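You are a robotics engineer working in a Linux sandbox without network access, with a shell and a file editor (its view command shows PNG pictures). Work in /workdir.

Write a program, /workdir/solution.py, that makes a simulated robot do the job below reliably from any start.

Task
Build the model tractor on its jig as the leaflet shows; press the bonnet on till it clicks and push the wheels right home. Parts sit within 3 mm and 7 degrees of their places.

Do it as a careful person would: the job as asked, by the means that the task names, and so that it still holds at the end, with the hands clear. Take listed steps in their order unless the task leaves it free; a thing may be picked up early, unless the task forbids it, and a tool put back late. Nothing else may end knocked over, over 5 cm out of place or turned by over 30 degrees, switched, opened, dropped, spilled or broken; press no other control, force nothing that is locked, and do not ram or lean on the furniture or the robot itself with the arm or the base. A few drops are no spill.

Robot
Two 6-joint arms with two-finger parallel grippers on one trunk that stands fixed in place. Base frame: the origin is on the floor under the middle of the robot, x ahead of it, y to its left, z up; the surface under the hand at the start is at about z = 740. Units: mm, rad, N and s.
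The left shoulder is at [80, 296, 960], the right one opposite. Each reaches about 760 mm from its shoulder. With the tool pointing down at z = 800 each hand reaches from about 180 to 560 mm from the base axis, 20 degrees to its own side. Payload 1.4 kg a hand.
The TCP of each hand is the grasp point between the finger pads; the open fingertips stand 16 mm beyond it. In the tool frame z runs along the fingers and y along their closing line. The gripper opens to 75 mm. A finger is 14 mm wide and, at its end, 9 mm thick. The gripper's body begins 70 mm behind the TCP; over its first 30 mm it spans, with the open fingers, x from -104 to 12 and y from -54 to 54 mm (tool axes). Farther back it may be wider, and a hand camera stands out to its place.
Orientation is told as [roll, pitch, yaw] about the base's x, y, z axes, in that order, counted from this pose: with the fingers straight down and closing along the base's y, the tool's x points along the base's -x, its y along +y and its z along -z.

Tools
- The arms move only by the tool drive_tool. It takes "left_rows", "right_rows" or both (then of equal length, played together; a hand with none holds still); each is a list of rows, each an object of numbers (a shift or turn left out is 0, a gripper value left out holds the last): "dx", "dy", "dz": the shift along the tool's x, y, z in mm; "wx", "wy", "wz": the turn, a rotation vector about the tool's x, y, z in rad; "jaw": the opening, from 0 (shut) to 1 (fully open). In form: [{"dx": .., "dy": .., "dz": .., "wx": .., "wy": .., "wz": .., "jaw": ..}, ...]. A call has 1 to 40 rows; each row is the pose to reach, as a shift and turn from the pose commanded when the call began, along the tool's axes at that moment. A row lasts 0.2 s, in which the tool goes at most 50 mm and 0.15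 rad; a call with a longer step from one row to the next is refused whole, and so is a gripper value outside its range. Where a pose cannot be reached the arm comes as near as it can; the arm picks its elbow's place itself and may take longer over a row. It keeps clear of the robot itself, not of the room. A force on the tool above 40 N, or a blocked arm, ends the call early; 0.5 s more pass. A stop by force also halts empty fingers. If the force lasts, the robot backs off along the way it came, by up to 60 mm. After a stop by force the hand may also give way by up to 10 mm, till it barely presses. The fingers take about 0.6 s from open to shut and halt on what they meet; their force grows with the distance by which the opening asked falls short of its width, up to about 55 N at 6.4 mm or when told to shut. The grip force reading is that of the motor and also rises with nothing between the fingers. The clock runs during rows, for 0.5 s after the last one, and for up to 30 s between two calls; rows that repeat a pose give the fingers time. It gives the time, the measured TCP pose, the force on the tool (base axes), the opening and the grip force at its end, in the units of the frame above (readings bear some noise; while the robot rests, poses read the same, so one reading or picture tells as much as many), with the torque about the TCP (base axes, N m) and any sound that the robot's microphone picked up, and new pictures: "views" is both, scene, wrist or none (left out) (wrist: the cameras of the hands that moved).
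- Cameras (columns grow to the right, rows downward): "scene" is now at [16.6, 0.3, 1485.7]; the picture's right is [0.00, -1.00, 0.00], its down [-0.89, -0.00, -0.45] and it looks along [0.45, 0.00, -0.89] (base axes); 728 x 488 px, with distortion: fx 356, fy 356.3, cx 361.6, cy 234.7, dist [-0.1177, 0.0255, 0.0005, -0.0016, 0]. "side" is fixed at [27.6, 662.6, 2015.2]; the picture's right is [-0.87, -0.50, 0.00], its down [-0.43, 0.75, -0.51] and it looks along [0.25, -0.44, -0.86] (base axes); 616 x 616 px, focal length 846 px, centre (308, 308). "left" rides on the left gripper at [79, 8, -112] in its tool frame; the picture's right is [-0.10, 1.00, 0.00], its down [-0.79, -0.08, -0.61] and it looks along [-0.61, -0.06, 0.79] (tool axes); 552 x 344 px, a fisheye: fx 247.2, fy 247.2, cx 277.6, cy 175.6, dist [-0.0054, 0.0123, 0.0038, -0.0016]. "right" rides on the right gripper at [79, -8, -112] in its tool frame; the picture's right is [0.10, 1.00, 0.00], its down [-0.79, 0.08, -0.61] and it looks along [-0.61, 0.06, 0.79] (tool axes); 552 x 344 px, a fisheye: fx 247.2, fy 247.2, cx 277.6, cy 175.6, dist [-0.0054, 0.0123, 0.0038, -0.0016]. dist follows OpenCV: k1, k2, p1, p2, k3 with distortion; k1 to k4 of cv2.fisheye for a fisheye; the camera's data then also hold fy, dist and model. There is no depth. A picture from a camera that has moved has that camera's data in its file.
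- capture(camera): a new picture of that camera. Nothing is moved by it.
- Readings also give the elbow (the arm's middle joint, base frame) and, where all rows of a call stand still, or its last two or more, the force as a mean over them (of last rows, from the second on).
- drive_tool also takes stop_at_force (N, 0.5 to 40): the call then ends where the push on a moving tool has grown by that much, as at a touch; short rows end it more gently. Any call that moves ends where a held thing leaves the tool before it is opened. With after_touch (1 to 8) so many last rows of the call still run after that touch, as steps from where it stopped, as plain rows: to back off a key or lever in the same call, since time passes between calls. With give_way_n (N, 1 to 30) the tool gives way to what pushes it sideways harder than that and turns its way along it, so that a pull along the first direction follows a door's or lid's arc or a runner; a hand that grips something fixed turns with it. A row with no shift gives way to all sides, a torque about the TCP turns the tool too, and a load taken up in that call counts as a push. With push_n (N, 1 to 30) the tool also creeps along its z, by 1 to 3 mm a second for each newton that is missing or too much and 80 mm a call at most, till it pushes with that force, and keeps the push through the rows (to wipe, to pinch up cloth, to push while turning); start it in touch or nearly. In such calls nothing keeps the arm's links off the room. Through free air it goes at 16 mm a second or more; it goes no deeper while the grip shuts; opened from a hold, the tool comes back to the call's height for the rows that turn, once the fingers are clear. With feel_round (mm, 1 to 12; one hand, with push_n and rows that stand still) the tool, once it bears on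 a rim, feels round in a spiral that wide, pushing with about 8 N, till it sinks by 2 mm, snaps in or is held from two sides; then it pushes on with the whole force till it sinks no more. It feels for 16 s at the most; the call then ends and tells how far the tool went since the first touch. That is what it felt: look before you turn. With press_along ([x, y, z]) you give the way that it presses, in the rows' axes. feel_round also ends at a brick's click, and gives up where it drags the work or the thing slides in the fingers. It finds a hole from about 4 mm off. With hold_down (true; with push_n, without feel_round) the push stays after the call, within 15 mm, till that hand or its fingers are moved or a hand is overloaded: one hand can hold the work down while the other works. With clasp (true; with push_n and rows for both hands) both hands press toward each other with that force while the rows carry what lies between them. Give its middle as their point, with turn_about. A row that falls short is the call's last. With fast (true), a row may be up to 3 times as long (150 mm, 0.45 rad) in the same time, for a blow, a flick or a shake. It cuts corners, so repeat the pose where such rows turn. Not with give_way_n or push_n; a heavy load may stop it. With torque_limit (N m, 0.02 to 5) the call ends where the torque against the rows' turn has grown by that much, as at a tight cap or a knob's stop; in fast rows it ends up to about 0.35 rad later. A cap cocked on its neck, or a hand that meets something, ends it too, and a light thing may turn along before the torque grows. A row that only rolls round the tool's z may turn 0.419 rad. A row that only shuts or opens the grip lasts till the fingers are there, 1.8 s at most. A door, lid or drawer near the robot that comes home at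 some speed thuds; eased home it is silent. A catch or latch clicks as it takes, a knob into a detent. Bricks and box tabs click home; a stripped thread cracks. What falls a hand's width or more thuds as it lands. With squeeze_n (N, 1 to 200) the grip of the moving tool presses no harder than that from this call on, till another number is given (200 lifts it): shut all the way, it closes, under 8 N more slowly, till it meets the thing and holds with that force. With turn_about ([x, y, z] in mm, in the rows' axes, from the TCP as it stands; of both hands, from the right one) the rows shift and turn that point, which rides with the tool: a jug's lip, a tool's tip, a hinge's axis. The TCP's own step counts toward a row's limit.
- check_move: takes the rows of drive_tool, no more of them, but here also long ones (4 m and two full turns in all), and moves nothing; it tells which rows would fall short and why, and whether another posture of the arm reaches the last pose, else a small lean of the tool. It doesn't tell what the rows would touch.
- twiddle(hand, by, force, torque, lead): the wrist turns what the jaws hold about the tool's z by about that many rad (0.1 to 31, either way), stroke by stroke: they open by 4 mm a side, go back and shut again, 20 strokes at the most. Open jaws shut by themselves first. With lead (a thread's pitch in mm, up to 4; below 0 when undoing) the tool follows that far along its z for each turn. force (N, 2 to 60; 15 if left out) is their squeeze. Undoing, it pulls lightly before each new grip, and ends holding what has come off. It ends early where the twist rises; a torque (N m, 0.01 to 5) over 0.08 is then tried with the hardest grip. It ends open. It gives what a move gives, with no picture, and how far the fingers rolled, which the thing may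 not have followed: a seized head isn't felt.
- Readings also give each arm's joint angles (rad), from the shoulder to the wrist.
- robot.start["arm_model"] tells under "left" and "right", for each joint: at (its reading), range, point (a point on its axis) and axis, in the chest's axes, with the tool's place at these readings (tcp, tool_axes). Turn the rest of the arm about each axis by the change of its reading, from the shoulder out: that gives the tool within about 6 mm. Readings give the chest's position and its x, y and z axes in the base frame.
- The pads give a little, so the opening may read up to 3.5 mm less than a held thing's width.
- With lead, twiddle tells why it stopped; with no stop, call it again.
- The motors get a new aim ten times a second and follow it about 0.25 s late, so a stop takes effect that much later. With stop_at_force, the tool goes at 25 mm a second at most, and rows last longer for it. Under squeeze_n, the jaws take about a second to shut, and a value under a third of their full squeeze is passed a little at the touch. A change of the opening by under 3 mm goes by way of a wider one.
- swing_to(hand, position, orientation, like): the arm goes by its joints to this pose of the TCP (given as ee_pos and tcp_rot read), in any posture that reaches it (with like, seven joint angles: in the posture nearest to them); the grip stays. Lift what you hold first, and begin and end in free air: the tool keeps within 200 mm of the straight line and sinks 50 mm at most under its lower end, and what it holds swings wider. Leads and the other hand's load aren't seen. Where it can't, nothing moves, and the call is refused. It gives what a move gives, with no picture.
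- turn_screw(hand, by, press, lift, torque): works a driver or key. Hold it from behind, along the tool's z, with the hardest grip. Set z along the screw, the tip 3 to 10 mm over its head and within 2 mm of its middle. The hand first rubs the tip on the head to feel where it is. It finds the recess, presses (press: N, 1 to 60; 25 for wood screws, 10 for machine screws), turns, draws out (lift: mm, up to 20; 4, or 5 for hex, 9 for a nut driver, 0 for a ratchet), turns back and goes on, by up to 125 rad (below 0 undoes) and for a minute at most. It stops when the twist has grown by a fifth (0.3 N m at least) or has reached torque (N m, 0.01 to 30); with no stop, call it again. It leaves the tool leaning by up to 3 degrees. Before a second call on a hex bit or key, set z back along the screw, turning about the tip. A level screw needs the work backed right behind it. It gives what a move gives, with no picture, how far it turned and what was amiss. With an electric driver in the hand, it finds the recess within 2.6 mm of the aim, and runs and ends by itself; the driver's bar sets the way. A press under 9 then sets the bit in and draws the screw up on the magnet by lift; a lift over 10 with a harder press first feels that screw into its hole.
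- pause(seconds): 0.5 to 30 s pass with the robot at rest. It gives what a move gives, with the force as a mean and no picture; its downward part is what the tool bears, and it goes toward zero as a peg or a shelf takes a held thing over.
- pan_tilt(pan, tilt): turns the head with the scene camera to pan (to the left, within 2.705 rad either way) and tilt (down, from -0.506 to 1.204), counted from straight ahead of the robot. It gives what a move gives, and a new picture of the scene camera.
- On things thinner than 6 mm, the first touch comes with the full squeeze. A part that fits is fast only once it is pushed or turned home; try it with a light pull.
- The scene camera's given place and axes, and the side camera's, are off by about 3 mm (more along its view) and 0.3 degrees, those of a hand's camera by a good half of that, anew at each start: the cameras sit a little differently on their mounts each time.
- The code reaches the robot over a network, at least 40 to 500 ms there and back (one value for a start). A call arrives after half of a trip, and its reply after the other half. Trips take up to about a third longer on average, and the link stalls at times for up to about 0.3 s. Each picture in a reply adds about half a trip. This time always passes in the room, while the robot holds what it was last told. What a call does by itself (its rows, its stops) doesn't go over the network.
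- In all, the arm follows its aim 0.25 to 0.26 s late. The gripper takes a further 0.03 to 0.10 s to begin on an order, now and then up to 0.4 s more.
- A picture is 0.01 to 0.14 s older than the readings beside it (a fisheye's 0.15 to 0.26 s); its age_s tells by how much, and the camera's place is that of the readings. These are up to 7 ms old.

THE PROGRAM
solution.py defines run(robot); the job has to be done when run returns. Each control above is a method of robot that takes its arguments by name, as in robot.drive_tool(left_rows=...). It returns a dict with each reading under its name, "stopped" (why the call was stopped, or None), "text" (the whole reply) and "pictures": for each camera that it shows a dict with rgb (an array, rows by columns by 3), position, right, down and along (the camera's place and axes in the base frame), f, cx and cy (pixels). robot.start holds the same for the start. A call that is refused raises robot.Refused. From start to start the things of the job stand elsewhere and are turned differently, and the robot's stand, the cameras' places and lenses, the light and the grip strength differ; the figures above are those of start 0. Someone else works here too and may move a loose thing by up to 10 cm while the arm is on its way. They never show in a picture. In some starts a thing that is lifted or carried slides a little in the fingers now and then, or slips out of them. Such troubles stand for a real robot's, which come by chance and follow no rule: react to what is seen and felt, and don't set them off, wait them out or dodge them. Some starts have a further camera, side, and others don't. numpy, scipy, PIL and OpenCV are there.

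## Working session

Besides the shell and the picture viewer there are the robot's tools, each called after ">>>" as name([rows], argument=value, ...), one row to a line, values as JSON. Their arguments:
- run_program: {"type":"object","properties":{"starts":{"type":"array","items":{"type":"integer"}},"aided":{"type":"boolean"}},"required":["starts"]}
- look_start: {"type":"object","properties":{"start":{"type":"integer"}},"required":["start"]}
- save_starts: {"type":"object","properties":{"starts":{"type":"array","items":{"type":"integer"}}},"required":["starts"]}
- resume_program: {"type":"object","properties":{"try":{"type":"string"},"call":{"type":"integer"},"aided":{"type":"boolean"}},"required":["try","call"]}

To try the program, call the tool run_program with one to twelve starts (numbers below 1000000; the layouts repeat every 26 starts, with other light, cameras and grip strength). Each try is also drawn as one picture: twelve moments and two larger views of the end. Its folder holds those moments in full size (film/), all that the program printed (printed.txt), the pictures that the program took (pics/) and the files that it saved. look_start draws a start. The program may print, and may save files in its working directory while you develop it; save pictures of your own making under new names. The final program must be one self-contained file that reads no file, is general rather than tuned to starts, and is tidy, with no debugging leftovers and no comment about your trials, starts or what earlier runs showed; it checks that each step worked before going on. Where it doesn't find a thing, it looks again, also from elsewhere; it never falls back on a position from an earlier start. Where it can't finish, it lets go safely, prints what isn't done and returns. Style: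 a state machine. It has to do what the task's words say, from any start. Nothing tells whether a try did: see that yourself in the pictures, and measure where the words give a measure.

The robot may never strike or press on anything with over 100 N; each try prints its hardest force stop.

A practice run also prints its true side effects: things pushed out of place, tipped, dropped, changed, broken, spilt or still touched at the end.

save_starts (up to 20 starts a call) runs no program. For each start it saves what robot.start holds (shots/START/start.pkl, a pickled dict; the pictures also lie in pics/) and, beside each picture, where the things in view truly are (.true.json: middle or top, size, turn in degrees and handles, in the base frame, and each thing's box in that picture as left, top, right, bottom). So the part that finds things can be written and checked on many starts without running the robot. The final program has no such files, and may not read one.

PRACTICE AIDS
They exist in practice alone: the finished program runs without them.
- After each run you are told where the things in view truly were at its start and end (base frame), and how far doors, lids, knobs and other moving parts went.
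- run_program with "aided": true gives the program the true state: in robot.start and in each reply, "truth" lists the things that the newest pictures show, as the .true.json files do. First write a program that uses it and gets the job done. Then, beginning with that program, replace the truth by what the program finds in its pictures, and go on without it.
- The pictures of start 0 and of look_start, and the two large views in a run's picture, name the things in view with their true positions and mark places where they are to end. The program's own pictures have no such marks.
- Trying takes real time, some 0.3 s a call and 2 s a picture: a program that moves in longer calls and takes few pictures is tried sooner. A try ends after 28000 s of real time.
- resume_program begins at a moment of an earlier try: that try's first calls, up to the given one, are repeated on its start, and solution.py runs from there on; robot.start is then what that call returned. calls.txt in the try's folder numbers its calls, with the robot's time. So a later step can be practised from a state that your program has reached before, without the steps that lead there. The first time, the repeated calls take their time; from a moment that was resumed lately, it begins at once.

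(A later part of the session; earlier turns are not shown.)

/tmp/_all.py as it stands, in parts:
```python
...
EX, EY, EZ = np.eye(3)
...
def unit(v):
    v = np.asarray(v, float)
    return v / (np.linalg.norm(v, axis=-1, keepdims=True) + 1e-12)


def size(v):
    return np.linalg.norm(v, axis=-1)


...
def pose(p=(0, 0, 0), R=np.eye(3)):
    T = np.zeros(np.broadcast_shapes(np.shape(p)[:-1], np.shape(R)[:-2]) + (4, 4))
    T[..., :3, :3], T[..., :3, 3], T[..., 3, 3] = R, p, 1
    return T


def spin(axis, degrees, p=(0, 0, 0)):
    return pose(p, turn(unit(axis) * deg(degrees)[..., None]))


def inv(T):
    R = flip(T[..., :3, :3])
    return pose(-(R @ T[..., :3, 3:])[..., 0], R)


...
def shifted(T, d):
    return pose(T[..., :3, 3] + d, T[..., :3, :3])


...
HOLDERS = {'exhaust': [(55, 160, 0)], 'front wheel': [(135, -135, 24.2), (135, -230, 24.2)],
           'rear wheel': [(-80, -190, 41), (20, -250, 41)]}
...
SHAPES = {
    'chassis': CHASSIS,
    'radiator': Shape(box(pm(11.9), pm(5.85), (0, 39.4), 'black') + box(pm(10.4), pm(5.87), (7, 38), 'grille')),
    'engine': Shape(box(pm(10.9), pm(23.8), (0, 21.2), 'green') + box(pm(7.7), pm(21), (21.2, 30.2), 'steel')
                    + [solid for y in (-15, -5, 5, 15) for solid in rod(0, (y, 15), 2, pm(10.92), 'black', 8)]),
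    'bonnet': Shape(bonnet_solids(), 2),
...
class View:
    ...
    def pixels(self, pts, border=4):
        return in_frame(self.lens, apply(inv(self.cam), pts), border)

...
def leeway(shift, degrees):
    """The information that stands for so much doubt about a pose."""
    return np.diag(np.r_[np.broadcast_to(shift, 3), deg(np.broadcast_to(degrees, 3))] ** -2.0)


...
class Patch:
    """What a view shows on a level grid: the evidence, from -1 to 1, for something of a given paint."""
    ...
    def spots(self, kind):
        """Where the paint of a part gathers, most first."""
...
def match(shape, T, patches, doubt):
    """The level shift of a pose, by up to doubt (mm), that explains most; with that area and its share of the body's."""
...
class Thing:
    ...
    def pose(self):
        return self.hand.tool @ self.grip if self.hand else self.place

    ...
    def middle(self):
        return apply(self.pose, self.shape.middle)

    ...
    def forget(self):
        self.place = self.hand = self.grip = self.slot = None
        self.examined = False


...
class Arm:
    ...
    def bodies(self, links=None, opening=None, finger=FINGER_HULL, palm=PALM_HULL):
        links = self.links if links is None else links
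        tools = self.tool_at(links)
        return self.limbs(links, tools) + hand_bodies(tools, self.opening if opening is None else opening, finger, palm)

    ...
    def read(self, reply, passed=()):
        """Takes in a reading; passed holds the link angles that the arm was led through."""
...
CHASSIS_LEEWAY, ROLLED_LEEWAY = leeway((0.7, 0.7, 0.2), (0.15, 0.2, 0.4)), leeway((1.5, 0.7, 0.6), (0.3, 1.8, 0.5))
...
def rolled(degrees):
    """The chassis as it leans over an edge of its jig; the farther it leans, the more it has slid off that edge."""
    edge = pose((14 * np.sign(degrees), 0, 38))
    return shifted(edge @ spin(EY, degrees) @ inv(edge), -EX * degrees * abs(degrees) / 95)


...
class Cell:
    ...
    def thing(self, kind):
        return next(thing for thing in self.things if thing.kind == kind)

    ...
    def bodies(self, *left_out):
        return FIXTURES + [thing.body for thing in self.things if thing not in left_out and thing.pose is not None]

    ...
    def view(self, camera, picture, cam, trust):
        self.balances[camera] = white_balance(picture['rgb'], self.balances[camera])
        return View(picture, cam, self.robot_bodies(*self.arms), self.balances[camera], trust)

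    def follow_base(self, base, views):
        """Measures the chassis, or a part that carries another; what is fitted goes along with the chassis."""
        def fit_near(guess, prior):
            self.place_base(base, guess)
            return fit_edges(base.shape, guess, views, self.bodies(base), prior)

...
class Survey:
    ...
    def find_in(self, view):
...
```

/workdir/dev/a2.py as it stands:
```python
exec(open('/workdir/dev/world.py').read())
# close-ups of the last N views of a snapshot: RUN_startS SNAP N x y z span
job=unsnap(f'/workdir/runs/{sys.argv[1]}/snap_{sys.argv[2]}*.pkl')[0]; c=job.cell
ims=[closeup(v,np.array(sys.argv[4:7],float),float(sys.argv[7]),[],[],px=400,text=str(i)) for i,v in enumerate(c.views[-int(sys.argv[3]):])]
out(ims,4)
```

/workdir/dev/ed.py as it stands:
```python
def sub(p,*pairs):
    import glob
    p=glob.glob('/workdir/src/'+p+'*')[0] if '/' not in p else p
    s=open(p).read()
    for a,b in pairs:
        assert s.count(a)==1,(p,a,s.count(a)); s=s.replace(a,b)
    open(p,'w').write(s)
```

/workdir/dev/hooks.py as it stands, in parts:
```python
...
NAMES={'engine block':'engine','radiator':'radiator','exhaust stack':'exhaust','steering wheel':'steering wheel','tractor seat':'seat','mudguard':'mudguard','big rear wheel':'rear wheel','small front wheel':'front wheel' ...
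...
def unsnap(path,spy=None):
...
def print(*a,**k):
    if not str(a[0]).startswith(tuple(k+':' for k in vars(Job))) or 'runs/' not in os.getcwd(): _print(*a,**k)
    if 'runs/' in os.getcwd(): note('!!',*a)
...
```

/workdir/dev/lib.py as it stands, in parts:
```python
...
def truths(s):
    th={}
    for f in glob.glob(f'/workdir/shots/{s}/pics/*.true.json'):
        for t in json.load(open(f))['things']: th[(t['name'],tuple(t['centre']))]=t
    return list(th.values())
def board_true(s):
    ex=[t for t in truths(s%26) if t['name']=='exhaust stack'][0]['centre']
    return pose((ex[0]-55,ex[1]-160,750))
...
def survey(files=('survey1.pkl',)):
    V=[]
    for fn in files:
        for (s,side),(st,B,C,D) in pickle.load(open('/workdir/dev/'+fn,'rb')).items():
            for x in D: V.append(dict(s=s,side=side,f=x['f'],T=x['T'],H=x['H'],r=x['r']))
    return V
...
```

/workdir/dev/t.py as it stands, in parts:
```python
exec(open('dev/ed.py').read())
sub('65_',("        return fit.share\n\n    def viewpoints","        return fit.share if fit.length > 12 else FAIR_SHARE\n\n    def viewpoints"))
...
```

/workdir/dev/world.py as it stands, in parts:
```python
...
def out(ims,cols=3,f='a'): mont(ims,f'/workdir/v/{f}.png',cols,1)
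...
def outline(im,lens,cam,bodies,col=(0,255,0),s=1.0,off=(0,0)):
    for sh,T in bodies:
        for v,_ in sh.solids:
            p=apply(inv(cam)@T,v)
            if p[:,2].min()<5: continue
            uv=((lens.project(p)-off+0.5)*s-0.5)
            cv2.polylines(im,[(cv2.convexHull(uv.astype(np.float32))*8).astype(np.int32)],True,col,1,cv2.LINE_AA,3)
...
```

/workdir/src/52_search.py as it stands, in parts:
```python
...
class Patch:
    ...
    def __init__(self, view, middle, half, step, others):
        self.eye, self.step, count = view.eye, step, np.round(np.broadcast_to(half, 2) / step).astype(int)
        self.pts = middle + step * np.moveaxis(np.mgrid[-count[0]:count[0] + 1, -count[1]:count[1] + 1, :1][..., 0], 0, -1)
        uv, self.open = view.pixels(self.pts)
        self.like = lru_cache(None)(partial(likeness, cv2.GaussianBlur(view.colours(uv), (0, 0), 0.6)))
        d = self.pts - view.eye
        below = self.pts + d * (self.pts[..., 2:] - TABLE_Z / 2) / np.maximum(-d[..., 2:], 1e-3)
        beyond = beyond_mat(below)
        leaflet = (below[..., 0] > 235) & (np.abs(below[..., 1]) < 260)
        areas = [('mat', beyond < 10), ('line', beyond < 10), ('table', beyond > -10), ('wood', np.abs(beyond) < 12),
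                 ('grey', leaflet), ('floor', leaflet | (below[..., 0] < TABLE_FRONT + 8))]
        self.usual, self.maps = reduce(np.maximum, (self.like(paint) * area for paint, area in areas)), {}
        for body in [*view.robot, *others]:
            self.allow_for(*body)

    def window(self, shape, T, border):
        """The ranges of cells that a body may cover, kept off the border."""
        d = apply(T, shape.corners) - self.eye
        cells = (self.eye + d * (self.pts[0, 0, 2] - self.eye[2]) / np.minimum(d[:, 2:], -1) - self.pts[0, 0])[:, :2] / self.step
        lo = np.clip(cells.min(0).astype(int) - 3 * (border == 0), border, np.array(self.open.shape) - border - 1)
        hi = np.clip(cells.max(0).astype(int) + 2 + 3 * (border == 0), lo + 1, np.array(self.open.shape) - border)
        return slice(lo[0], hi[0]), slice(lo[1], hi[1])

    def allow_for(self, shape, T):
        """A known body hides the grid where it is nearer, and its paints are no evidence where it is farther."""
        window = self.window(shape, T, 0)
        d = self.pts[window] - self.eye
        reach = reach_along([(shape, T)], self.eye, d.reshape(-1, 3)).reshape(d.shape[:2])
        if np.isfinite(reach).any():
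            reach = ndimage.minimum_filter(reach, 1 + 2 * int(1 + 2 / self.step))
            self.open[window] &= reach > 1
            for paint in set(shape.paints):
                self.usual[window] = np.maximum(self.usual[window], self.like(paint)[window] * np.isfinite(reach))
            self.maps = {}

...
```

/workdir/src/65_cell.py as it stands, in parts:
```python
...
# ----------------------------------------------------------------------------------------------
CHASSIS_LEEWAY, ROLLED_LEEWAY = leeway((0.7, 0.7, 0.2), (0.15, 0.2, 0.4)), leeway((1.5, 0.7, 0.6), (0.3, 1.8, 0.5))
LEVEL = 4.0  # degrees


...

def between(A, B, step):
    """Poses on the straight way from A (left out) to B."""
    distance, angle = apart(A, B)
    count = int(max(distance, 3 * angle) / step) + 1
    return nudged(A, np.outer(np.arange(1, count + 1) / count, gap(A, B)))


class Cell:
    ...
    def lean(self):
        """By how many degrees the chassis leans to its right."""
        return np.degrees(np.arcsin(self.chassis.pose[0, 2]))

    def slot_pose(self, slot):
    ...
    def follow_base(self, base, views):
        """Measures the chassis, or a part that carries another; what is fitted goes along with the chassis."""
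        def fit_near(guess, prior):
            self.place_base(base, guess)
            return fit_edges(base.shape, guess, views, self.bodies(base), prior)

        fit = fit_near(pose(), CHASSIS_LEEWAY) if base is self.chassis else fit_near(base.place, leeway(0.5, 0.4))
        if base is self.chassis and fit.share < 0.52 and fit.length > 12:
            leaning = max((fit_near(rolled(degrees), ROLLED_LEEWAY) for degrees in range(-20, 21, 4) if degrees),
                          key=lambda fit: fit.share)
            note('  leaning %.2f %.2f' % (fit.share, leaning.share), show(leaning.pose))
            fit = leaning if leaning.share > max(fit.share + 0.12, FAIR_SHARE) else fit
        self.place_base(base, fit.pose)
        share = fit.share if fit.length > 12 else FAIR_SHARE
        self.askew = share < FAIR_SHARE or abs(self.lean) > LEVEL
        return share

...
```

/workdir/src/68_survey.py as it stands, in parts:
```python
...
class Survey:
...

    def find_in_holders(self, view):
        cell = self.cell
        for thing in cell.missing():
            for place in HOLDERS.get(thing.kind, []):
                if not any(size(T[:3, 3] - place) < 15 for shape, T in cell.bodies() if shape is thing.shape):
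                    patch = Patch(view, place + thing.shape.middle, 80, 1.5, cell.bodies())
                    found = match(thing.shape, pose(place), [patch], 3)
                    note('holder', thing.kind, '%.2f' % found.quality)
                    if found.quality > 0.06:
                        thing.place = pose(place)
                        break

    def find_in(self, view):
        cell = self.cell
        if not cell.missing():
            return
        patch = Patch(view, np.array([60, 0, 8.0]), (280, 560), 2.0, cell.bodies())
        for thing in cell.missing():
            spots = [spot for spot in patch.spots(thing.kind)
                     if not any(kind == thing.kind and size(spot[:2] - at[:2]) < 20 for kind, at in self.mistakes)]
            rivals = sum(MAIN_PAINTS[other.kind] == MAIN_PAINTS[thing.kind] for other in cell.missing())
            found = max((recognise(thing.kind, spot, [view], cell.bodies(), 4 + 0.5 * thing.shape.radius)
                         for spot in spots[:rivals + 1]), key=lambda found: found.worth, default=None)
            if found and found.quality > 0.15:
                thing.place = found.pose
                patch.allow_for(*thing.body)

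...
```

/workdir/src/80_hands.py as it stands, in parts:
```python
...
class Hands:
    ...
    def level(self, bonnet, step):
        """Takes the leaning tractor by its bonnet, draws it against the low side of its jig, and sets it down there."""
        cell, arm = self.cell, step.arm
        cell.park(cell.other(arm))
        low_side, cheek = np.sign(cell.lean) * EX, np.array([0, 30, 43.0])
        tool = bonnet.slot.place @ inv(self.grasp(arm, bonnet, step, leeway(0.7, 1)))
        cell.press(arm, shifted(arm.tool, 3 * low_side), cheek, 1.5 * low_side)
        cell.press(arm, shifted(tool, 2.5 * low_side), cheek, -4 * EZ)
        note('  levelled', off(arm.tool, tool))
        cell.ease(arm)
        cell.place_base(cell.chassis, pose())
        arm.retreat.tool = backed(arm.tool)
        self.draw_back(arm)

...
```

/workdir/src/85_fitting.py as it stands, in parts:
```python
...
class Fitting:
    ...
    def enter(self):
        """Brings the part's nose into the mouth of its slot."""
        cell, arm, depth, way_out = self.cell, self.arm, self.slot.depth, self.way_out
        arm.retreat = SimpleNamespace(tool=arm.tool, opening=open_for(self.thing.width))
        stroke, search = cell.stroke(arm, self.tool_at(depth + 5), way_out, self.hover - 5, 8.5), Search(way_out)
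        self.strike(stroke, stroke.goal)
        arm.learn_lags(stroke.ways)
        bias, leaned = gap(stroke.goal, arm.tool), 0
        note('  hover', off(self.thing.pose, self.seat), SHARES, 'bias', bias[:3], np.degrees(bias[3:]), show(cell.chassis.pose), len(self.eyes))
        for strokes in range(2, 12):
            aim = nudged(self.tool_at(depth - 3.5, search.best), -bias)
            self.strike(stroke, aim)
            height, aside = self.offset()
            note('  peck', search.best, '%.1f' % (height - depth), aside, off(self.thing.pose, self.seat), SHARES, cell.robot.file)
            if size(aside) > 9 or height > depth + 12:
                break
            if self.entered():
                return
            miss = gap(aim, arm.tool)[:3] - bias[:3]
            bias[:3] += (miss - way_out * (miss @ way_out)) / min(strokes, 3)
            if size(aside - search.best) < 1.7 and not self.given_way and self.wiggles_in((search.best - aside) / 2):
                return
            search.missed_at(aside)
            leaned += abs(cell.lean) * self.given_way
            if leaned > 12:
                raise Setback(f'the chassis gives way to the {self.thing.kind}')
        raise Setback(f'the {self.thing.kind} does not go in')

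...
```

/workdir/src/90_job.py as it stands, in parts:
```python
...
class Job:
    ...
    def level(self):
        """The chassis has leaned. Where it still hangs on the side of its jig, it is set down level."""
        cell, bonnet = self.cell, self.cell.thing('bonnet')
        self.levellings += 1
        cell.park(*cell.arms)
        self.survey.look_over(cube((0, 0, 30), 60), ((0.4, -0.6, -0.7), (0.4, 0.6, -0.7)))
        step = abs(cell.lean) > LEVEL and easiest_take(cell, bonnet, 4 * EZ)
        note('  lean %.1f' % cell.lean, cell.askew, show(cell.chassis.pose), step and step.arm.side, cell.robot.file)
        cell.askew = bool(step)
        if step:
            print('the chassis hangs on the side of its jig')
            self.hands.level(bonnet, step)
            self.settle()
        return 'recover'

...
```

View /workdir/v/a.png

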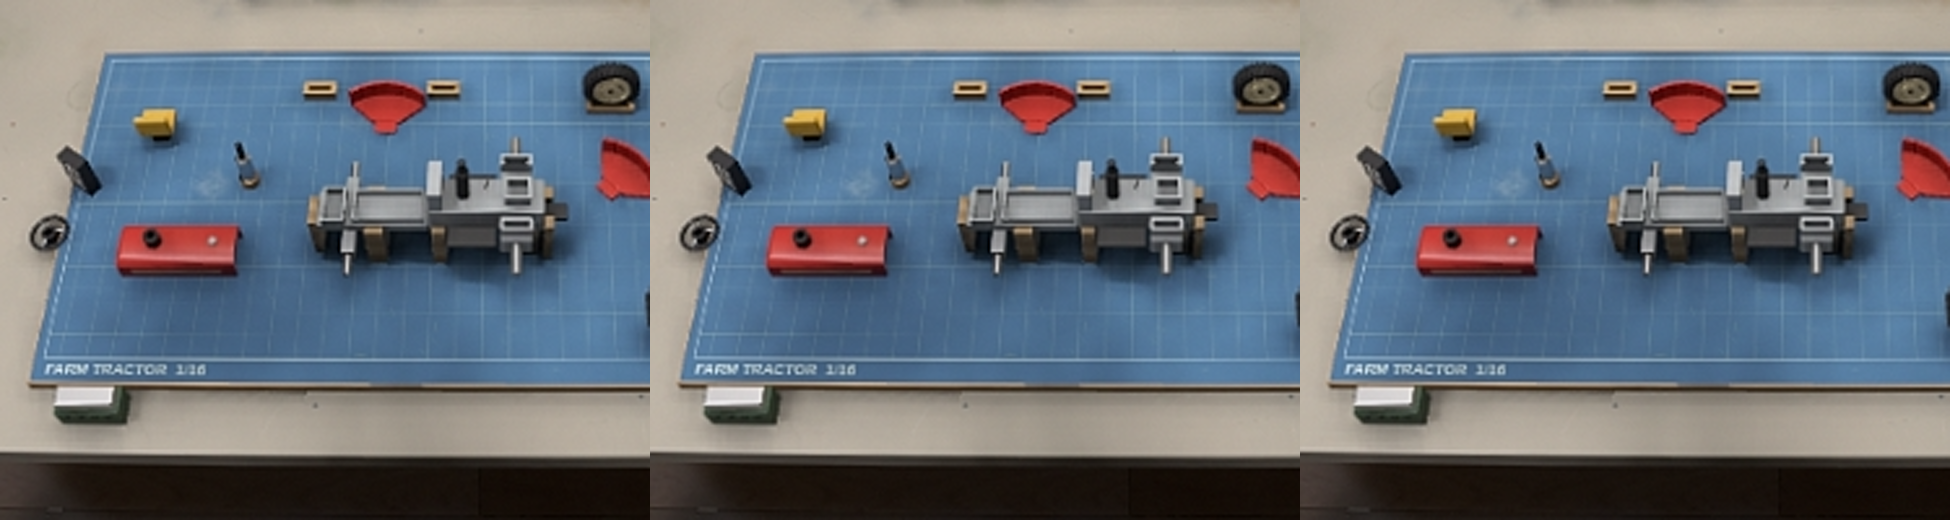

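```bash
cd /workdir && head -8 runs/037_start171/log.txt; grep -h 'holder exhaust' runs/03[3467]*/log.txt | sort | awk '{printf "%s ",$3}'; echo; cat > /tmp/t1.py <<'E'
exec(open('/workdir/dev/world.py').read())
job=unsnap('/workdir/runs/037_start171/snap_0039_choose.pkl')[0]; c=job.cell
v=c.thing('radiator').overview or c.thing('bonnet').overview
print(v.balance)
im=v.rgb[:,:,::-1].copy(); im=cv2.resize(im,None,fx=2,fy=2)
outline(im,v.lens,v.cam,v.robot,(0,255,0),2.0); outline(im,v.lens,v.cam,[t.body for t in c.things],(255,0,255),2.0)
cv2.imwrite('/workdir/v/a.png',im)
E
OMP_NUM_THREADS=1 timeout 400 python3 -u /tmp/t1.py | cat; cat src/50_sight.py | head -75
```

```text
[0] set_up radiator
  board [-0.  0.] 0.00
holder rear wheel 0.58
holder rear wheel 0.64
holder front wheel 0.34
holder front wheel 0.42
holder exhaust 0.05
mount (-0.2 1.1 -0.1|-0.1 -0.0 0.0) 0.62
-0.01 0.02 0.04 0.05 0.07 0.12 0.13 0.21 0.21 0.24 0.25 0.28 0.33 0.35 0.39 0.41 0.43 0.45 0.45 0.46 0.46 0.47 0.48 0.48 0.48 0.49 0.49 0.51 0.51 0.52 0.53 0.55 0.55 0.56 0.59 0.60 
[1. 1. 1.]
# ----------------------------------------------------------------------------------------------
# Pictures, and fitting a shape's edges to them. A body is a pair of a shape and its pose.
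# ----------------------------------------------------------------------------------------------
MAT_COLOUR = np.array([85.0, 122.0, 158.0])

# With the white balance set by the mat: the ends and the width of each paint's streak of chroma, and its brightness.
PAINTS = {
    'mat': (-0.245 - 0.135j, -0.30 - 0.165j, 0.015, 35, 180),
    'line': (-0.25 - 0.14j, 0j, 0.015, 120, 300),
    'table': (0.035 + 0.028j, 0.08 + 0.065j, 0.012, 110, 300),
    'floor': (0j, 0.22 + 0.09j, 0.03, 0, 130),
    'wood': (0.1 + 0.07j, 0.3 + 0.2j, 0.03, 18, 200),
    'red': (0.24 + 0.01j, 1.05 + 0.03j, 0.05, 20, 230),
    'yellow': (0.2 + 0.26j, 0.58 + 0.44j, 0.06, 45, 240),
    'green': (-0.04 + 0.085j, -0.19 + 0.01j, 0.03, 16, 130),
    'cream': (-0.02 + 0.03j, 0.16 + 0.16j, 0.03, 55, 240),
    'black': (-0.15 - 0.09j, 0.04 + 0.03j, 0.02, 0, 100),
    'grille': (-0.18 - 0.11j, 0.07 + 0.05j, 0.02, 0, 150),
    'grey': (-0.07 - 0.04j, 0.02 + 0.02j, 0.015, 45, 300),
    'steel': (-0.19 - 0.11j, 0.08 + 0.05j, 0.02, 55, 400),
}
PAINTS['hole'] = PAINTS['robot'] = PAINTS['black']


def likeness(colours, paint):
    """How well colours suit a paint, from 0 to 1."""
    start, end, width, dark, light = PAINTS[paint]
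    level = colours.mean(-1) + 10
    along = (colours @ np.exp(2j * np.pi / 3 * np.arange(3)) / (1.5 * level) - start) * abs(end - start) / (end - start)
    off = np.maximum(np.abs(along - np.clip(along.real, 0, abs(end - start))) - width, 0) / (0.012 + 0.9 / level)
    beyond = np.log(level / np.clip(level, dark + 10, light + 10)) / 0.12
    return np.exp(-0.5 * np.minimum(off ** 2 + beyond ** 2, 50))


def reach_along(bodies, eye, dirs):
    """How far each ray from the eye gets before it meets one of the bodies."""
    reach = np.full(len(dirs), np.inf)
    for shape, T in bodies:
        reach = np.minimum(reach, shape.hits(apply(inv(T), eye), dirs @ T[:3, :3])[0])
    return reach


def in_frame(lens, pts, border):
    """Pixels of points given in camera axes, and whether the picture holds them."""
    uv = lens.project(pts)
    inside = (uv > border).all(-1) & (uv < (lens.width - border, lens.height - border)).all(-1) & (pts[..., 2] > 0)
    return uv, inside & (size(uv - lens.c) < (268 - border if lens.fisheye else 380))


def white_balance(rgb, otherwise):
    mat = rgb[::2, ::2][mat_mask(rgb)[::2, ::2]]
    return MAT_COLOUR / np.median(mat, 0) if len(mat) > 1000 else otherwise


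class View:
    """A picture, the pose of its camera, and the bodies of the robot as they were then."""

    def __init__(self, picture, cam, robot, balance, trust=1.0):
        self.rgb, self.lens, self.cam, self.robot = picture['rgb'], Lens(picture), cam, robot
        self.balance, self.trust, self.eye = balance, trust, cam[:3, 3]

    def pixels(self, pts, border=4):
        return in_frame(self.lens, apply(inv(self.cam), pts), border)

    def sees(self, pts, others):
        d = pts - self.eye
        return self.pixels(pts)[1] & (reach_along([*self.robot, *others], self.eye, unit(d)) > size(d) - 1)

    def colours(self, uv):
        """Balanced colours at a grid of pixels."""
        found = cv2.remap(self.rgb, uv.astype(np.float32), None, cv2.INTER_CUBIC, borderMode=cv2.BORDER_REPLICATE)
        return found * self.balance

    def steps(self, uv, normals, span, sides):
        """Places (px along each normal) and odds of the likeliest steps in colour between the paints of two sides."""
```

View /workdir/v/a.png

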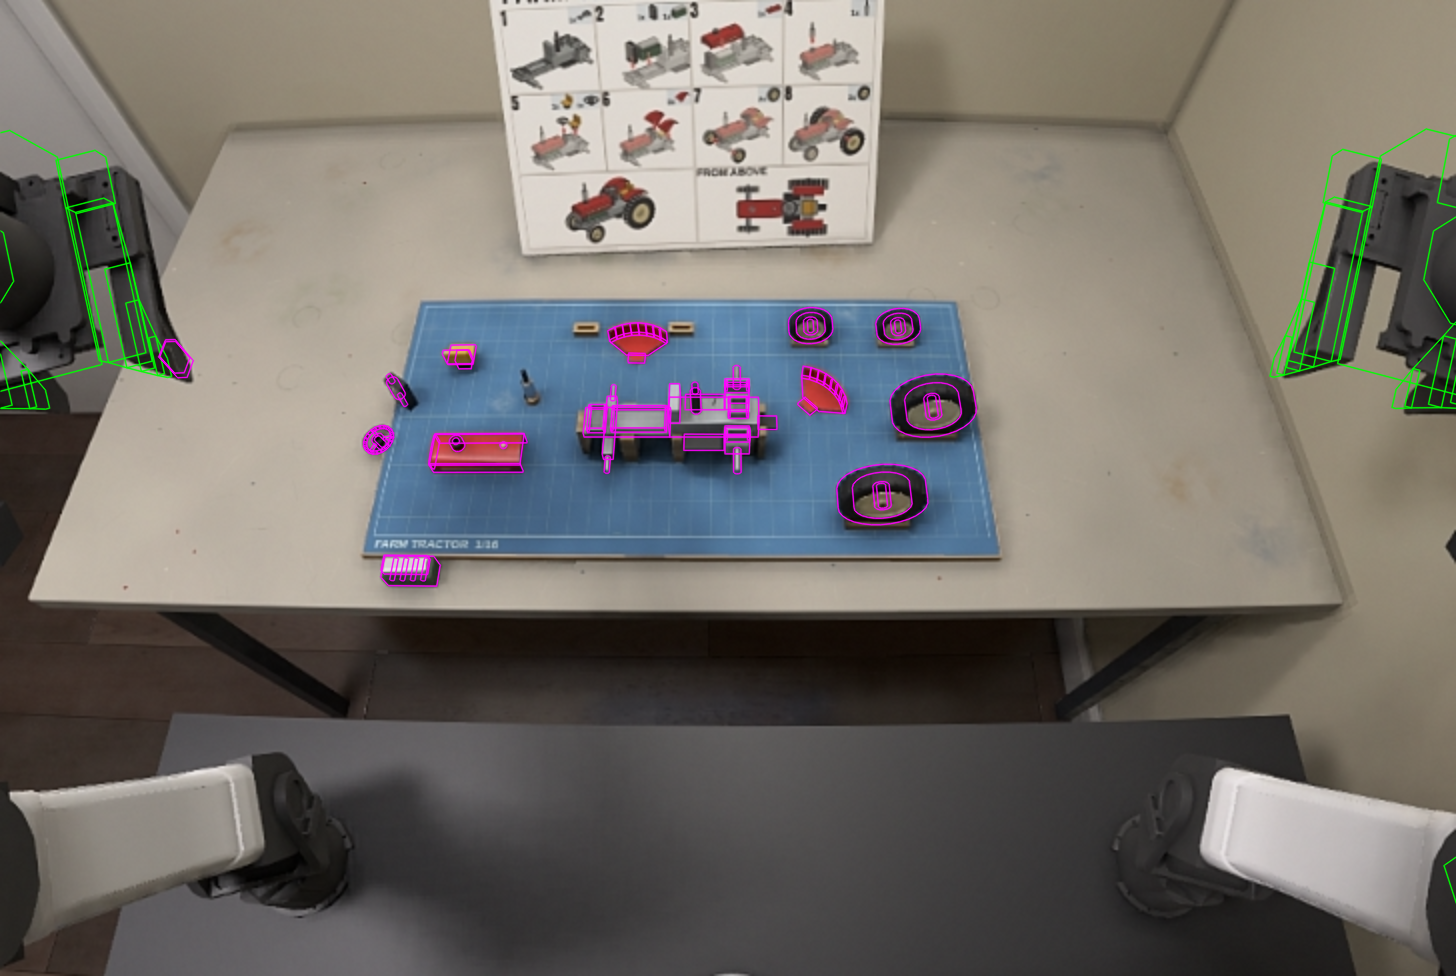

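```bash
cd /workdir && cat > /tmp/t1.py <<'E'
exec(open('/workdir/dev/world.py').read())
R={}
for d in sorted(glob.glob('/workdir/runs/03[347]_start*')):
    fs=sorted(glob.glob(d+'/snap_*_choose.pkl'))
    for f in (fs[0],fs[2],fs[-2]):
        job=unsnap(f)[0]; c=job.cell; vs=[t.overview for t in c.things if t.overview and not t.slot]
        if not vs: continue
        v=vs[0]
        for k,ps in HOLDERS.items():
            for p in ps:
                sh=SHAPES[k]; there=[t for t in c.things if t.kind==k and t.place is not None and size(t.place[:3,3]-p)<15]
                if f==fs[-2] and (k=='rear wheel' or there): continue
                q=match(sh,pose(p),[Patch(v,p+sh.middle,80,1.5,c.bodies(*there))],3).quality
                R.setdefault((k,f!=fs[-2]),[]).append(round(float(q),2))
for k,v in R.items(): print(k,sorted(v)[:14],sorted(v)[-8:])
E
OMP_NUM_THREADS=1 timeout 500 python3 -u /tmp/t1.py | cat
```

```text
('exhaust', True) [-0.14, -0.13, -0.04, -0.01, 0.0, 0.04, 0.05, 0.06, 0.12, 0.13, 0.13, 0.14, 0.19, 0.21] [0.56, 0.56, 0.57, 0.57, 0.58, 0.59, 0.6, 0.62]
('front wheel', True) [0.17, 0.2, 0.21, 0.21, 0.21, 0.25, 0.25, 0.25, 0.25, 0.26, 0.26, 0.26, 0.26, 0.27] [0.41, 0.41, 0.42, 0.42, 0.42, 0.42, 0.43, 0.44]
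('rear wheel', True) [0.48, 0.48, 0.49, 0.49, 0.49, 0.49, 0.5, 0.5, 0.51, 0.51, 0.51, 0.51, 0.51, 0.52] [0.65, 0.65, 0.65, 0.66, 0.67, 0.68, 0.68, 0.68]
('exhaust', False) [-0.55, -0.55, -0.55, -0.55, -0.53, -0.53, -0.51, -0.5, -0.5, -0.49, -0.49, -0.48, -0.48, -0.47] [-0.45, -0.44, -0.44, -0.43, -0.41, -0.39, -0.35, -0.3]
('front wheel', False) [-0.74, -0.73, -0.72, -0.72, -0.72, -0.71, -0.71, -0.71, -0.71, -0.7, -0.7, -0.7, -0.69, -0.69] [-0.6, -0.6, -0.59, -0.59, -0.58, -0.58, -0.58, -0.56]
```

```bash
cd /workdir && python3 - <<'E'
exec(open('dev/ed.py').read())
sub('52_',("""        for body in [*view.robot, *others]:
            self.allow_for(*body)
""","""        for body in view.robot:
            self.allow_for(*body, 2 if view.lens.fisheye else 40)
        for body in others:
            self.allow_for(*body)
"""),
('''    def window(self, shape, T, border):
        """The ranges of cells that a body may cover, kept off the border."""''','''    def window(self, shape, T, border, more=0):
        """The ranges of cells that a body may cover, and some more, kept off the border."""'''),
("- 3 * (border == 0), border","- more, border"),("+ 2 + 3 * (border == 0), lo","+ 2 + more, lo"),
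("def allow_for(self, shape, T):","def allow_for(self, shape, T, doubt=2):"),
("""        window = self.window(shape, T, 0)
""","""        more = int(1 + doubt / self.step)
        window = self.window(shape, T, 0, more + 1)
"""),("1 + 2 * int(1 + 2 / self.step))","1 + 2 * more)"))
sub('68_',("""                if not any(size(T[:3, 3] - place) < 15 for shape, T in cell.bodies() if shape is thing.shape):
""","""                taken = any(size(T[:3, 3] - place) < 15 for shape, T in cell.bodies() if shape is thing.shape)
                if not taken and not self.mistaken(thing.kind, place):
"""),("found.quality > 0.06:","found.quality > -0.22:"),
("""            spots = [spot for spot in patch.spots(thing.kind)
                     if not any(kind == thing.kind and size(spot[:2] - at[:2]) < 20 for kind, at in self.mistakes)]
""","""            spots = [spot for spot in patch.spots(thing.kind) if not self.mistaken(thing.kind, spot)]
"""),
("    def find_in_holders(self, view):",'''    def mistaken(self, kind, spot):
        """Whether a close look has shown that no such part lies there."""
        return any(sought == kind and size((at - spot)[:2]) < 20 for sought, at in self.mistakes)

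    def find_in_holders(self, view):'''))
E
cat > /tmp/t1.py <<'E'
exec(open('/workdir/dev/world.py').read())
note=lambda *a:0
for d in sorted(glob.glob('/workdir/runs/03[47]_start*')):
    f=sorted(glob.glob(d+'/snap_*_choose.pkl'))[0]
    job=unsnap(f)[0]; c=job.cell; v=[t.overview for t in c.things if t.overview][0]; s=int(d.split('start')[1])
    old=[None if t.place is None else t.middle for t in c.things]
    for t in c.things[1:]: t.forget()
    t0=time.time(); job.survey.find_in_holders(v); job.survey.find_in(v)
    B=board_true(s%26); T=[(NAMES[t['name']],np.array(t['centre'])-B[:3,3]) for t in truths(s%26) if t['name'] in NAMES]
    print(s,'%.1f'%(time.time()-t0),[(t.kind,None if t.place is None else int(min(size(t.middle-p) for k,p in T if k==t.kind)),None if o is None else int(min(size(o-p) for k,p in T if k==t.kind))) for t,o in zip(c.things[1:],old[1:]) if t.place is None or o is None or max(min(size(m-p) for k,p in T if k==t.kind) for m in (t.middle,o))>12])
E
OMP_NUM_THREADS=1 timeout 500 python3 -u /tmp/t1.py | cat
```

```text
104 5.2 []
105 4.4 []
106 4.9 [('radiator', 170, 170), ('steering wheel', 454, 454)]
119 4.0 []
120 4.2 []
121 4.2 [('mudguard', 185, 185)]
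122 4.0 [('engine', 18, 18), ('exhaust', 0, 17)]
124 4.1 []
125 4.0 []
126 4.2 []
159 3.6 [('mudguard', 16, 16)]
162 4.7 [('exhaust', 0, 16)]
164 3.7 []
167 3.6 []
169 3.4 []
171 3.6 [('radiator', 1, 285), ('exhaust', 0, 137)]
172 3.4 []
174 3.4 [('engine', 21, 21)]
175 3.7 [('radiator', 0, 685)]
181 3.9 [('radiator', 55, 55), ('steering wheel', 474, 474)]
```

```bash
cd /workdir && sed -n 44,108p runs/037_start167/log.txt | cut -c1-180; python3 dev/a2.py 037_start167 0258 8 0 10 55 220
```

```text
  grip (0.2 -1.2 -0.3|0.5 0.0 0.1) [62.5 62.6 55.9 62.5] 82 pics/119_left.png
  plan 0.3 insert/left
[98] insert engine
  grip (-0.2 -0.4 0.8|-0.7 -0.1 0.1) [66.7 66.7 64.4 66.9] 148 pics/126_right.png
[104] enter engine
  hover [-0.5 -1.7 10.0|-0.1 -0.3 0.0] 0.62 0.65 bias [-0.5 -1.7  0.1] [-0.1 -0.2 -0. ] (-0.3 0.0 0.3|0.0 0.1 -0.3) 2
  peck [-0.  0.  0.] 1.1 [ 9.6 -0.8 -0. ] [9.6 -0.8 5.8|-0.1 -1.8 0.5] 0.59 0.66 pics/135_right.png
!! enter: the engine does not go in
[112] recover engine
  grip (-0.5 -1.2 -0.6|0.6 -0.0 -0.1) [67.5 67.1 67.2 67.1] 145 pics/142_right.png
  board [-0. -0.] 0.00
  plan 1.2 insert/left
[123] insert engine
  grip (0.8 1.4 0.9|0.3 0.2 -0.5) [56.8 55.2 49.7 59.6] 82 pics/151_left.png
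[126] enter engine
  hover [2.4 0.1 24.8|-0.2 -0.0 0.0] 0.57 0.65 bias [ 2.6  0.3 15.2] [-0.1  0.   0.1] (-0.0 -0.5 0.0|0.0 0.0 -0.3) 1
!! enter: the left hand was short of its aim
[131] recover engine
  grip (-1.2 0.6 -0.6|0.3 -0.3 -0.3) [56.5 57.1 57.5 56.3] 141 pics/166_right.png
  board [-0. -0.] 0.01
  plan 2.9 insert/left
[144] insert engine
  grip (1.1 -0.6 0.1|-1.1 0.2 0.3) [60.1 60.7 55.2 58.6] 102 pics/178_right.png
[150] enter engine
  leaning 0.42 0.45 (0.8 -0.3 1.3|-0.9 -0.8 -0.2)
  hover [-1.4 0.3 7.5|0.2 0.0 0.2] 0.48 0.42 bias [-1.2  0.2 -2.7] [0.2 0.  0.3] (0.1 -0.3 -0.0|-0.1 -0.0 -0.2) 2
  leaning 0.41 0.45 (-1.6 0.2 1.7|-0.6 1.8 -0.3)
  peck [-0.  0.  0.] 2.2 [ 0.7 -0.1 -0. ] [0.7 -0.0 6.9|0.2 -0.3 -0.3] 0.51 0.41 pics/187_right.png
  leaning 0.39 0.39 (-2.5 1.0 0.7|-0.1 3.0 -0.4)
  wiggle 2.4 [ 0.5 -0.  -0. ] 0.48 0.39 (0.5 0.4 -0.1|-0.1 0.3 0.0)
  leaning 0.40 0.39 (1.6 -0.4 1.1|-0.4 -0.6 0.2)
  peck [-0.3  0.  -0. ] 2.4 [ 0.5  0.5 -0. ] [0.5 0.5 7.1|0.2 -0.1 -0.4] 0.50 0.40 pics/196_right.png
  leaning 0.38 0.38 (-2.5 0.7 0.8|-0.2 2.9 -0.5)
  wiggle 2.8 [ 0.5  1.3 -0. ] 0.49 0.38 (0.5 -0.1 -0.1|-0.1 0.2 0.0)
  leaning 0.41 0.40 (2.9 0.1 0.6|-0.2 -1.7 0.5)
  peck [-0.3 -0.1  0. ] 3.9 [-4.6 -1.2  0. ] [-4.5 -1.2 8.7|-0.5 0.8 -0.0] 0.49 0.41 pics/205_right.png
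  leaning 0.39 0.39 (-2.9 0.1 0.6|-0.0 2.4 -0.4)
  peck [-0.3 -0.1  0. ] -1.8 [-0.1 -0.7  0. ] [-0.1 -0.7 2.9|-0.2 0.6 -0.3] 0.53 0.39 pics/209_right.png
  leaning 0.37 0.38 (-1.9 -0.9 0.4|-0.1 2.2 0.0)
  wiggle -2.8 [ 0.4 -2.8  0. ] 0.62 0.37 (0.2 -0.5 -0.1|-0.1 0.2 0.2)
[182] push_home engine
  leaning 0.36 0.38 (-1.7 -1.1 0.5|-0.1 1.9 -0.2)
  pressed 5 [0.5 -2.9 2.7|-0.8 -0.6 0.2] 0.62 0.36 [1.1, 0.7, 0.0] base (0.1 -0.4 -0.1|-0.1 0.2 0.1) pics/218_right.png
  leaning 0.37 0.38 (-2.0 -0.8 0.5|-0.1 2.2 -0.4)
  pressed 8 [0.5 -2.7 2.9|-0.5 0.4 -0.1] 0.62 0.37 [-4.7, -0.6, 2.3] base (0.2 -0.3 -0.1|-0.1 0.2 -0.1) pics/222_right.png
  leaning 0.38 0.38 (-2.2 -1.2 0.8|-0.0 2.7 -0.4)
  grip (0.0 2.6 0.0|5.2 0.1 -0.1) [59.7 49.9 48.4 61.1] 91 pics/226_right.png
  pressed 11 [0.2 1.9 2.4|4.1 -1.1 -0.5] 0.61 0.38 [2.2, -1.5, 0.2] base (0.2 -1.5 -0.1|-0.1 0.2 -0.0) pics/226_right.png
[194] release engine
  leaves 26.0 0.0 [12.1 12.5 12.6 12.7 13.8 16.3 19.  22. ]
  leaning 0.44 0.44 (-0.8 -1.1 0.3|-0.1 1.4 -0.2)
  seating engine [-1.0 -0.8 1.8|-1.6 2.6 -1.3] 0.65 152 pics/233_right.png
[200] check engine
  leaning 0.37 0.42 (-0.4 -0.9 2.9|0.1 0.8 0.2)
  seating engine [-0.6 -1.6 0.9|-3.9 0.9 -0.3] 0.56 191 pics/244_left.png
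[210] tick_off engine
   truth chassis [371.0, 98.0, 821.0] -90.0 4
[210] choose bonnet
  board [-0.2  0.2] -0.01
changed mudguard
[215] examine bonnet
  identify bonnet bonnet q0.88 e0.70 (-25.2 245.9 0.1|0.0 -0.1 15.9)
  plan 0.1 take/left insert/left
[221] take bonnet
  refit (0.2 0.2 -0.3|0.4 0.0 -0.1) 0.73 184 pics/258_left.png
```

View /workdir/v/a.png

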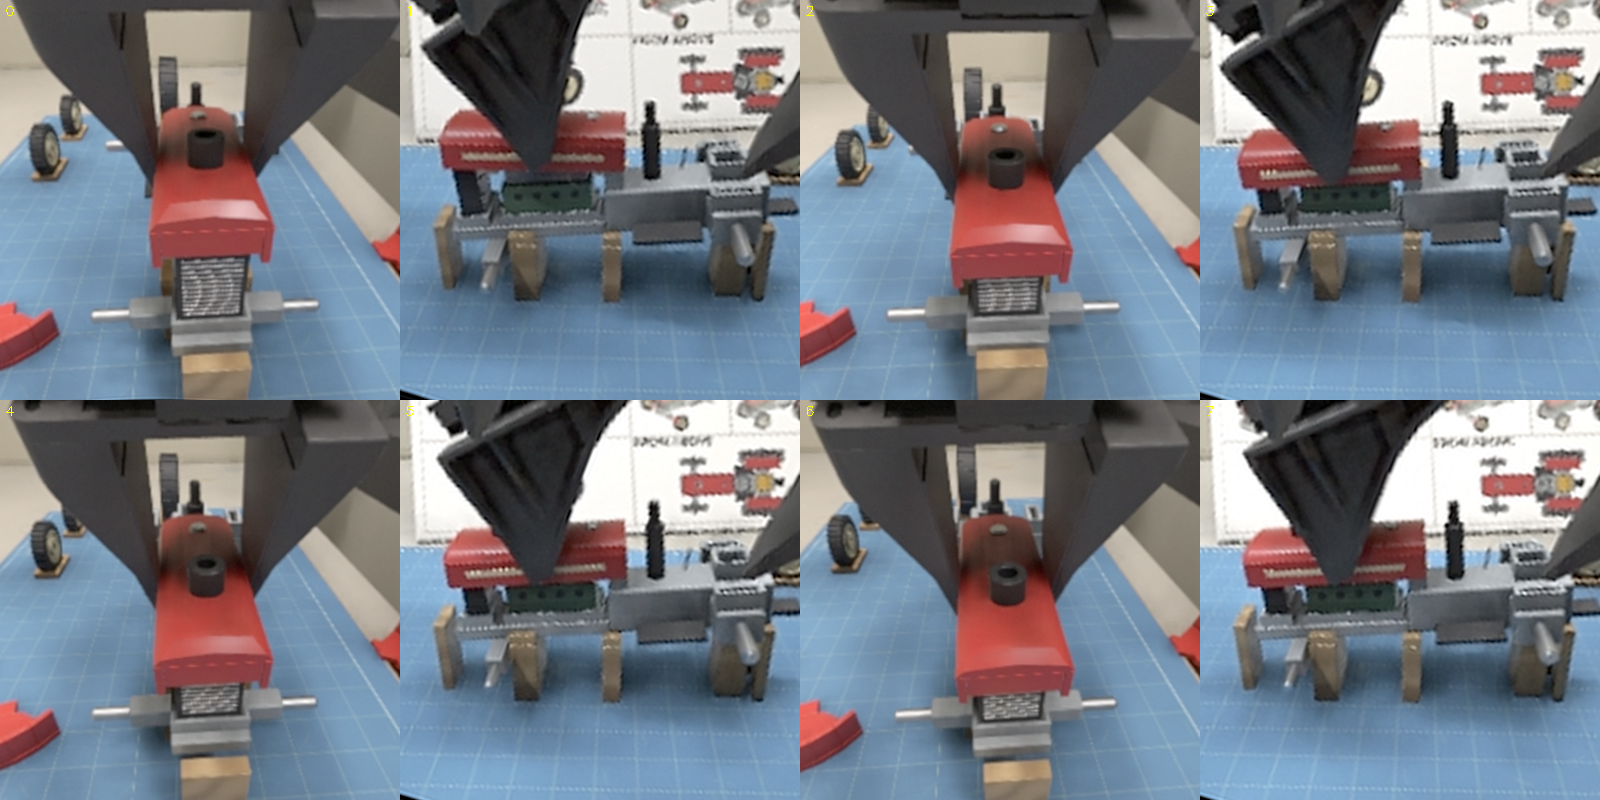

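```bash
cd /workdir && python3 - <<'E'
exec(open('dev/ed.py').read())
sub('65_',("""CHASSIS_LEEWAY, ROLLED_LEEWAY = leeway((0.7, 0.7, 0.2), (0.15, 0.2, 0.4)), leeway((1.5, 0.7, 0.6), (0.3, 1.8, 0.5))
LEVEL = 4.0  # degrees
""","""LEVEL = np.array([4.0, 1.5])  # degrees by which the chassis may lean sideways and lengthways
"""),
("""def between(A, B, step):""",'''def pitched(degrees):
    """The chassis as it rests with one end on top of the posts that should stand beyond it."""
    edge = pose((0, 58 if degrees < 0 else -70, 38))
    return shifted(edge @ spin(EX, degrees) @ inv(edge), EY * 2.5 * np.sign(degrees))


CHASSIS_LEEWAY = leeway((0.7, 0.7, 0.2), (0.15, 0.2, 0.4))
MISHAPS = ([(rolled(degrees), leeway((1.5, 0.7, 0.6), (0.3, 1.8, 0.5))) for degrees in range(-20, 21, 4) if degrees]
           + [(pitched(degrees), leeway((0.7, 1.5, 0.3), (0.3, 0.4, 0.4))) for degrees in (-4.0, 1.9)])


def between(A, B, step):'''),
('''        """By how many degrees the chassis leans to its right."""
        return np.degrees(np.arcsin(self.chassis.pose[0, 2]))
''','''        """By how many degrees the chassis leans to its right and forward."""
        return np.degrees(np.arcsin(self.chassis.pose[:2, 2]))

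    @property
    def leans(self):
        return bool((np.abs(self.lean) > LEVEL).any())
'''),
("""            leaning = max((fit_near(rolled(degrees), ROLLED_LEEWAY) for degrees in range(-20, 21, 4) if degrees),
                          key=lambda fit: fit.share)
""","""            leaning = max((fit_near(*mishap) for mishap in MISHAPS), key=lambda fit: fit.share)
"""),("or abs(self.lean) > LEVEL","or self.leans"))
sub('80_',("np.sign(cell.lean) * EX,","unit([*cell.lean, 0]),"))
sub('85_',("abs(cell.lean) *","size(cell.lean) *"))
sub('90_',("abs(cell.lean) > LEVEL and","cell.leans and"),("note('  lean %.1f' % cell.lean,","note('  lean', cell.lean,"),
 ("Where it still hangs on the side of its jig,","Where it still hangs on an edge of its jig,"),("hangs on the side of its jig')","hangs on an edge of its jig')"))
E
cat > /tmp/t1.py <<'E'
exec(open('/workdir/dev/world.py').read())
for n,k in (('0150',2),('0182',2),('0194',2),('0200',2),('0210',2),('0238',2),('0246',2),('0258',2),('0270',2)):
    job=unsnap(f'/workdir/runs/037_start167/snap_{n}_*.pkl')[0]; c=job.cell
    print(n,'%.2f'%c.follow_base(c.chassis,c.views[-k:]),c.lean,c.askew)
E
OMP_NUM_THREADS=1 timeout 500 python3 -u /tmp/t1.py | cat
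```

```text
0150 0.68 [-0.  0.] False
  leaning 0.37 0.68 (0.5 -7.0 4.8|-4.3 0.2 0.3)
0182 0.68 [0.2 4.3] True
  leaning 0.38 0.67 (0.4 -6.8 4.9|-4.3 0.1 -0.1)
0194 0.67 [0.1 4.3] True
  leaning 0.44 0.67 (0.5 -6.6 4.9|-4.3 0.1 -0.1)
0200 0.67 [0.1 4.3] True
  leaning 0.37 0.68 (0.6 -6.8 4.4|-4.1 -0.1 -0.0)
0210 0.68 [-0.1  4.1] True
  leaning 0.44 0.67 (0.4 -6.6 4.4|-4.2 0.1 -0.2)
0238 0.67 [0.1 4.2] True
  leaning 0.44 0.66 (0.5 -6.5 4.4|-4.1 0.0 -0.2)
0246 0.66 [0.  4.1] True
  leaning 0.35 0.66 (0.4 -8.2 4.5|-4.0 0.2 -0.2)
0258 0.66 [0.2 4. ] True
  leaning 0.40 0.69 (0.1 -8.4 4.6|-4.2 -0.0 -0.3)
0270 0.69 [-0.   4.2] True
```

```bash
cd /workdir && cat > /tmp/t1.py <<'E'
exec(open('/workdir/dev/world.py').read())
ims=[]
for d in ('034_start106','037_start181','034_start121'):
    f=sorted(glob.glob('/workdir/runs/'+d+'/snap_*_choose.pkl'))[0]
    job=unsnap(f)[0]; c=job.cell; v=[t.overview for t in c.things if t.overview][0]
    im=v.rgb[:,:,::-1].copy(); im=cv2.resize(im,None,fx=2.4,fy=2.4,interpolation=cv2.INTER_CUBIC)
    for t in c.things[1:]:
        if t.place is not None and t.kind in('radiator','steering wheel','mudguard'):
            uv=(v.pixels(t.middle[None])[0][0]+0.5)*2.4; cv2.circle(im,tuple(map(int,uv)),28,(255,0,255)); cv2.putText(im,t.kind[:3],tuple(map(int,uv+28)),0,0.5,(255,0,255))
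    ims.append(im[250:800,100:1650])
out(ims,1)
E
OMP_NUM_THREADS=1 timeout 500 python3 -u /tmp/t1.py | cat; grep -n '!!\|identify' runs/034_start106/log.txt runs/037_start181/log.txt| cut -c1-150 | grep -v 'end of its' | head -40
```

```text
runs/034_start106/log.txt:14:  identify radiator steering wheel q0.81 e0.58 (15.2 293.0 0.3|-0.1 -0.3 58.3)
runs/034_start106/log.txt:15:!! examine: the radiator is not where it seemed to be
runs/034_start106/log.txt:20:  identify radiator radiator q0.57 e0.65 (-158.0 235.1 -10.0|-1.0 0.1 46.4)
runs/034_start106/log.txt:47:  identify engine engine q0.42 e0.58 (-6.1 368.2 -9.4|0.0 -0.9 8.2)
runs/034_start106/log.txt:71:  identify bonnet bonnet q0.89 e0.66 (-14.7 205.8 0.2|-0.1 -0.4 0.2)
runs/034_start106/log.txt:72:  identify exhaust exhaust q0.39 e0.51 (54.9 159.9 -0.1|-0.1 -0.1 -0.9)
runs/034_start106/log.txt:143:  identify seat seat q0.91 e0.65 (185.2 71.2 0.3|0.4 -0.8 -145.9)
runs/034_start106/log.txt:155:  identify seat seat q0.89 e0.58 (6.8 -148.6 6.7|52.6 -52.9 -78.8)
runs/034_start106/log.txt:156:  identify front wheel front wheel q0.31 e0.63 (136.7 -135.0 23.4|90.0 0.2 -0.8)
runs/034_start106/log.txt:169:  identify seat seat q0.89 e0.62 (-73.2 198.2 5.6|61.1 -26.1 -40.6)
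runs/034_start106/log.txt:216:  identify mudguard mudguard q0.90 e0.75 (84.2 -223.8 2.1|-6.3 -89.8 -6.4)
runs/034_start106/log.txt:217:  identify rear wheel rear wheel q0.85 e0.62 (20.2 -250.0 41.9|90.1 0.0 0.4)
runs/034_start106/log.txt:218:  identify front wheel front wheel q0.53 e0.63 (135.4 -229.8 23.8|90.1 0.0 -0.5)
runs/034_start106/log.txt:258:  identify mudguard mudguard q0.95 e0.73 (45.3 136.1 2.1|70.9 -67.8 71.0)
runs/034_start106/log.txt:272:  identify mudguard mudguard q0.80 e0.70 (-26.2 229.4 2.1|34.6 -84.7 35.1)
runs/034_start106/log.txt:279:!! take: the left hand does not get to its place
runs/034_start106/log.txt:284:  identify mudguard mudguard q0.83 e0.67 (-26.2 229.5 2.1|34.7 -85.0 35.3)
runs/034_start106/log.txt:301:!! enter: the mudguard is not in the hand as it should be
runs/034_start106/log.txt:309:!! the mudguard has left the left hand
runs/034_start106/log.txt:310:!! insert: the left hand was stopped in row 26 (left hand): the held thing left the tool; the commanded pose is now the 
runs/034_start106/log.txt:315:  identify mudguard mudguard q0.95 e0.77 (-74.6 -99.3 1.7|59.2 39.2 -100.2)
runs/034_start106/log.txt:450:  identify rear wheel rear wheel q0.89 e0.80 (-80.4 -190.0 41.5|90.0 0.2 0.2)
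runs/034_start106/log.txt:490:!! the tractor is built
runs/034_start106/log.txt:491:!! rss 323 cpu 230
runs/037_start181/log.txt:14:  identify radiator steering wheel q0.83 e0.71 (28.2 287.0 0.2|-0.3 -0.0 75.0)
runs/037_start181/log.txt:15:!! examine: the radiator is not where it seemed to be
runs/037_start181/log.txt:20:  identify radiator radiator q0.85 e0.76 (79.7 292.0 -0.1|0.1 -0.4 34.7)
runs/037_start181/log.txt:47:  identify engine engine q0.59 e0.56 (-117.1 149.2 0.4|-0.4 0.1 96.7)
runs/037_start181/log.txt:48:  identify bonnet bonnet q0.86 e0.69 (-14.4 206.0 -0.4|0.1 0.4 -0.2)
runs/037_start181/log.txt:49:  identify mudguard mudguard q0.85 e0.69 (6.2 143.7 1.9|60.6 -74.1 61.0)
runs/037_start181/log.txt:90:!! push_home: the left arm cannot go that way
runs/037_start181/log.txt:112:  identify exhaust exhaust q0.40 e0.65 (55.1 159.8 0.1|-0.1 -0.1 1.5)
runs/037_start181/log.txt:136:  identify seat seat q0.88 e0.67 (179.1 153.7 0.2|-0.2 -0.3 -92.0)
runs/037_start181/log.txt:151:  identify seat seat q0.90 e0.74 (-86.7 217.5 0.2|0.3 -0.1 -45.4)
runs/037_start181/log.txt:206:  identify mudguard mudguard q0.92 e0.73 (-106.9 -51.6 2.1|-60.7 -74.1 -61.0)
runs/037_start181/log.txt:254:  identify mudguard mudguard q0.81 e0.71 (-67.1 200.3 2.1|34.5 -84.9 35.1)
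runs/037_start181/log.txt:261:!! take: the left hand does not get to its place
runs/037_start181/log.txt:266:  identify mudguard mudguard q0.91 e0.77 (-67.1 200.4 2.1|34.6 -84.9 35.4)
runs/037_start181/log.txt:325:!! not done: front wheel, right; front wheel, left; rear wheel, right; rear wheel, left
runs/037_start181/log.txt:326:!! rss 313 cpu 102
```

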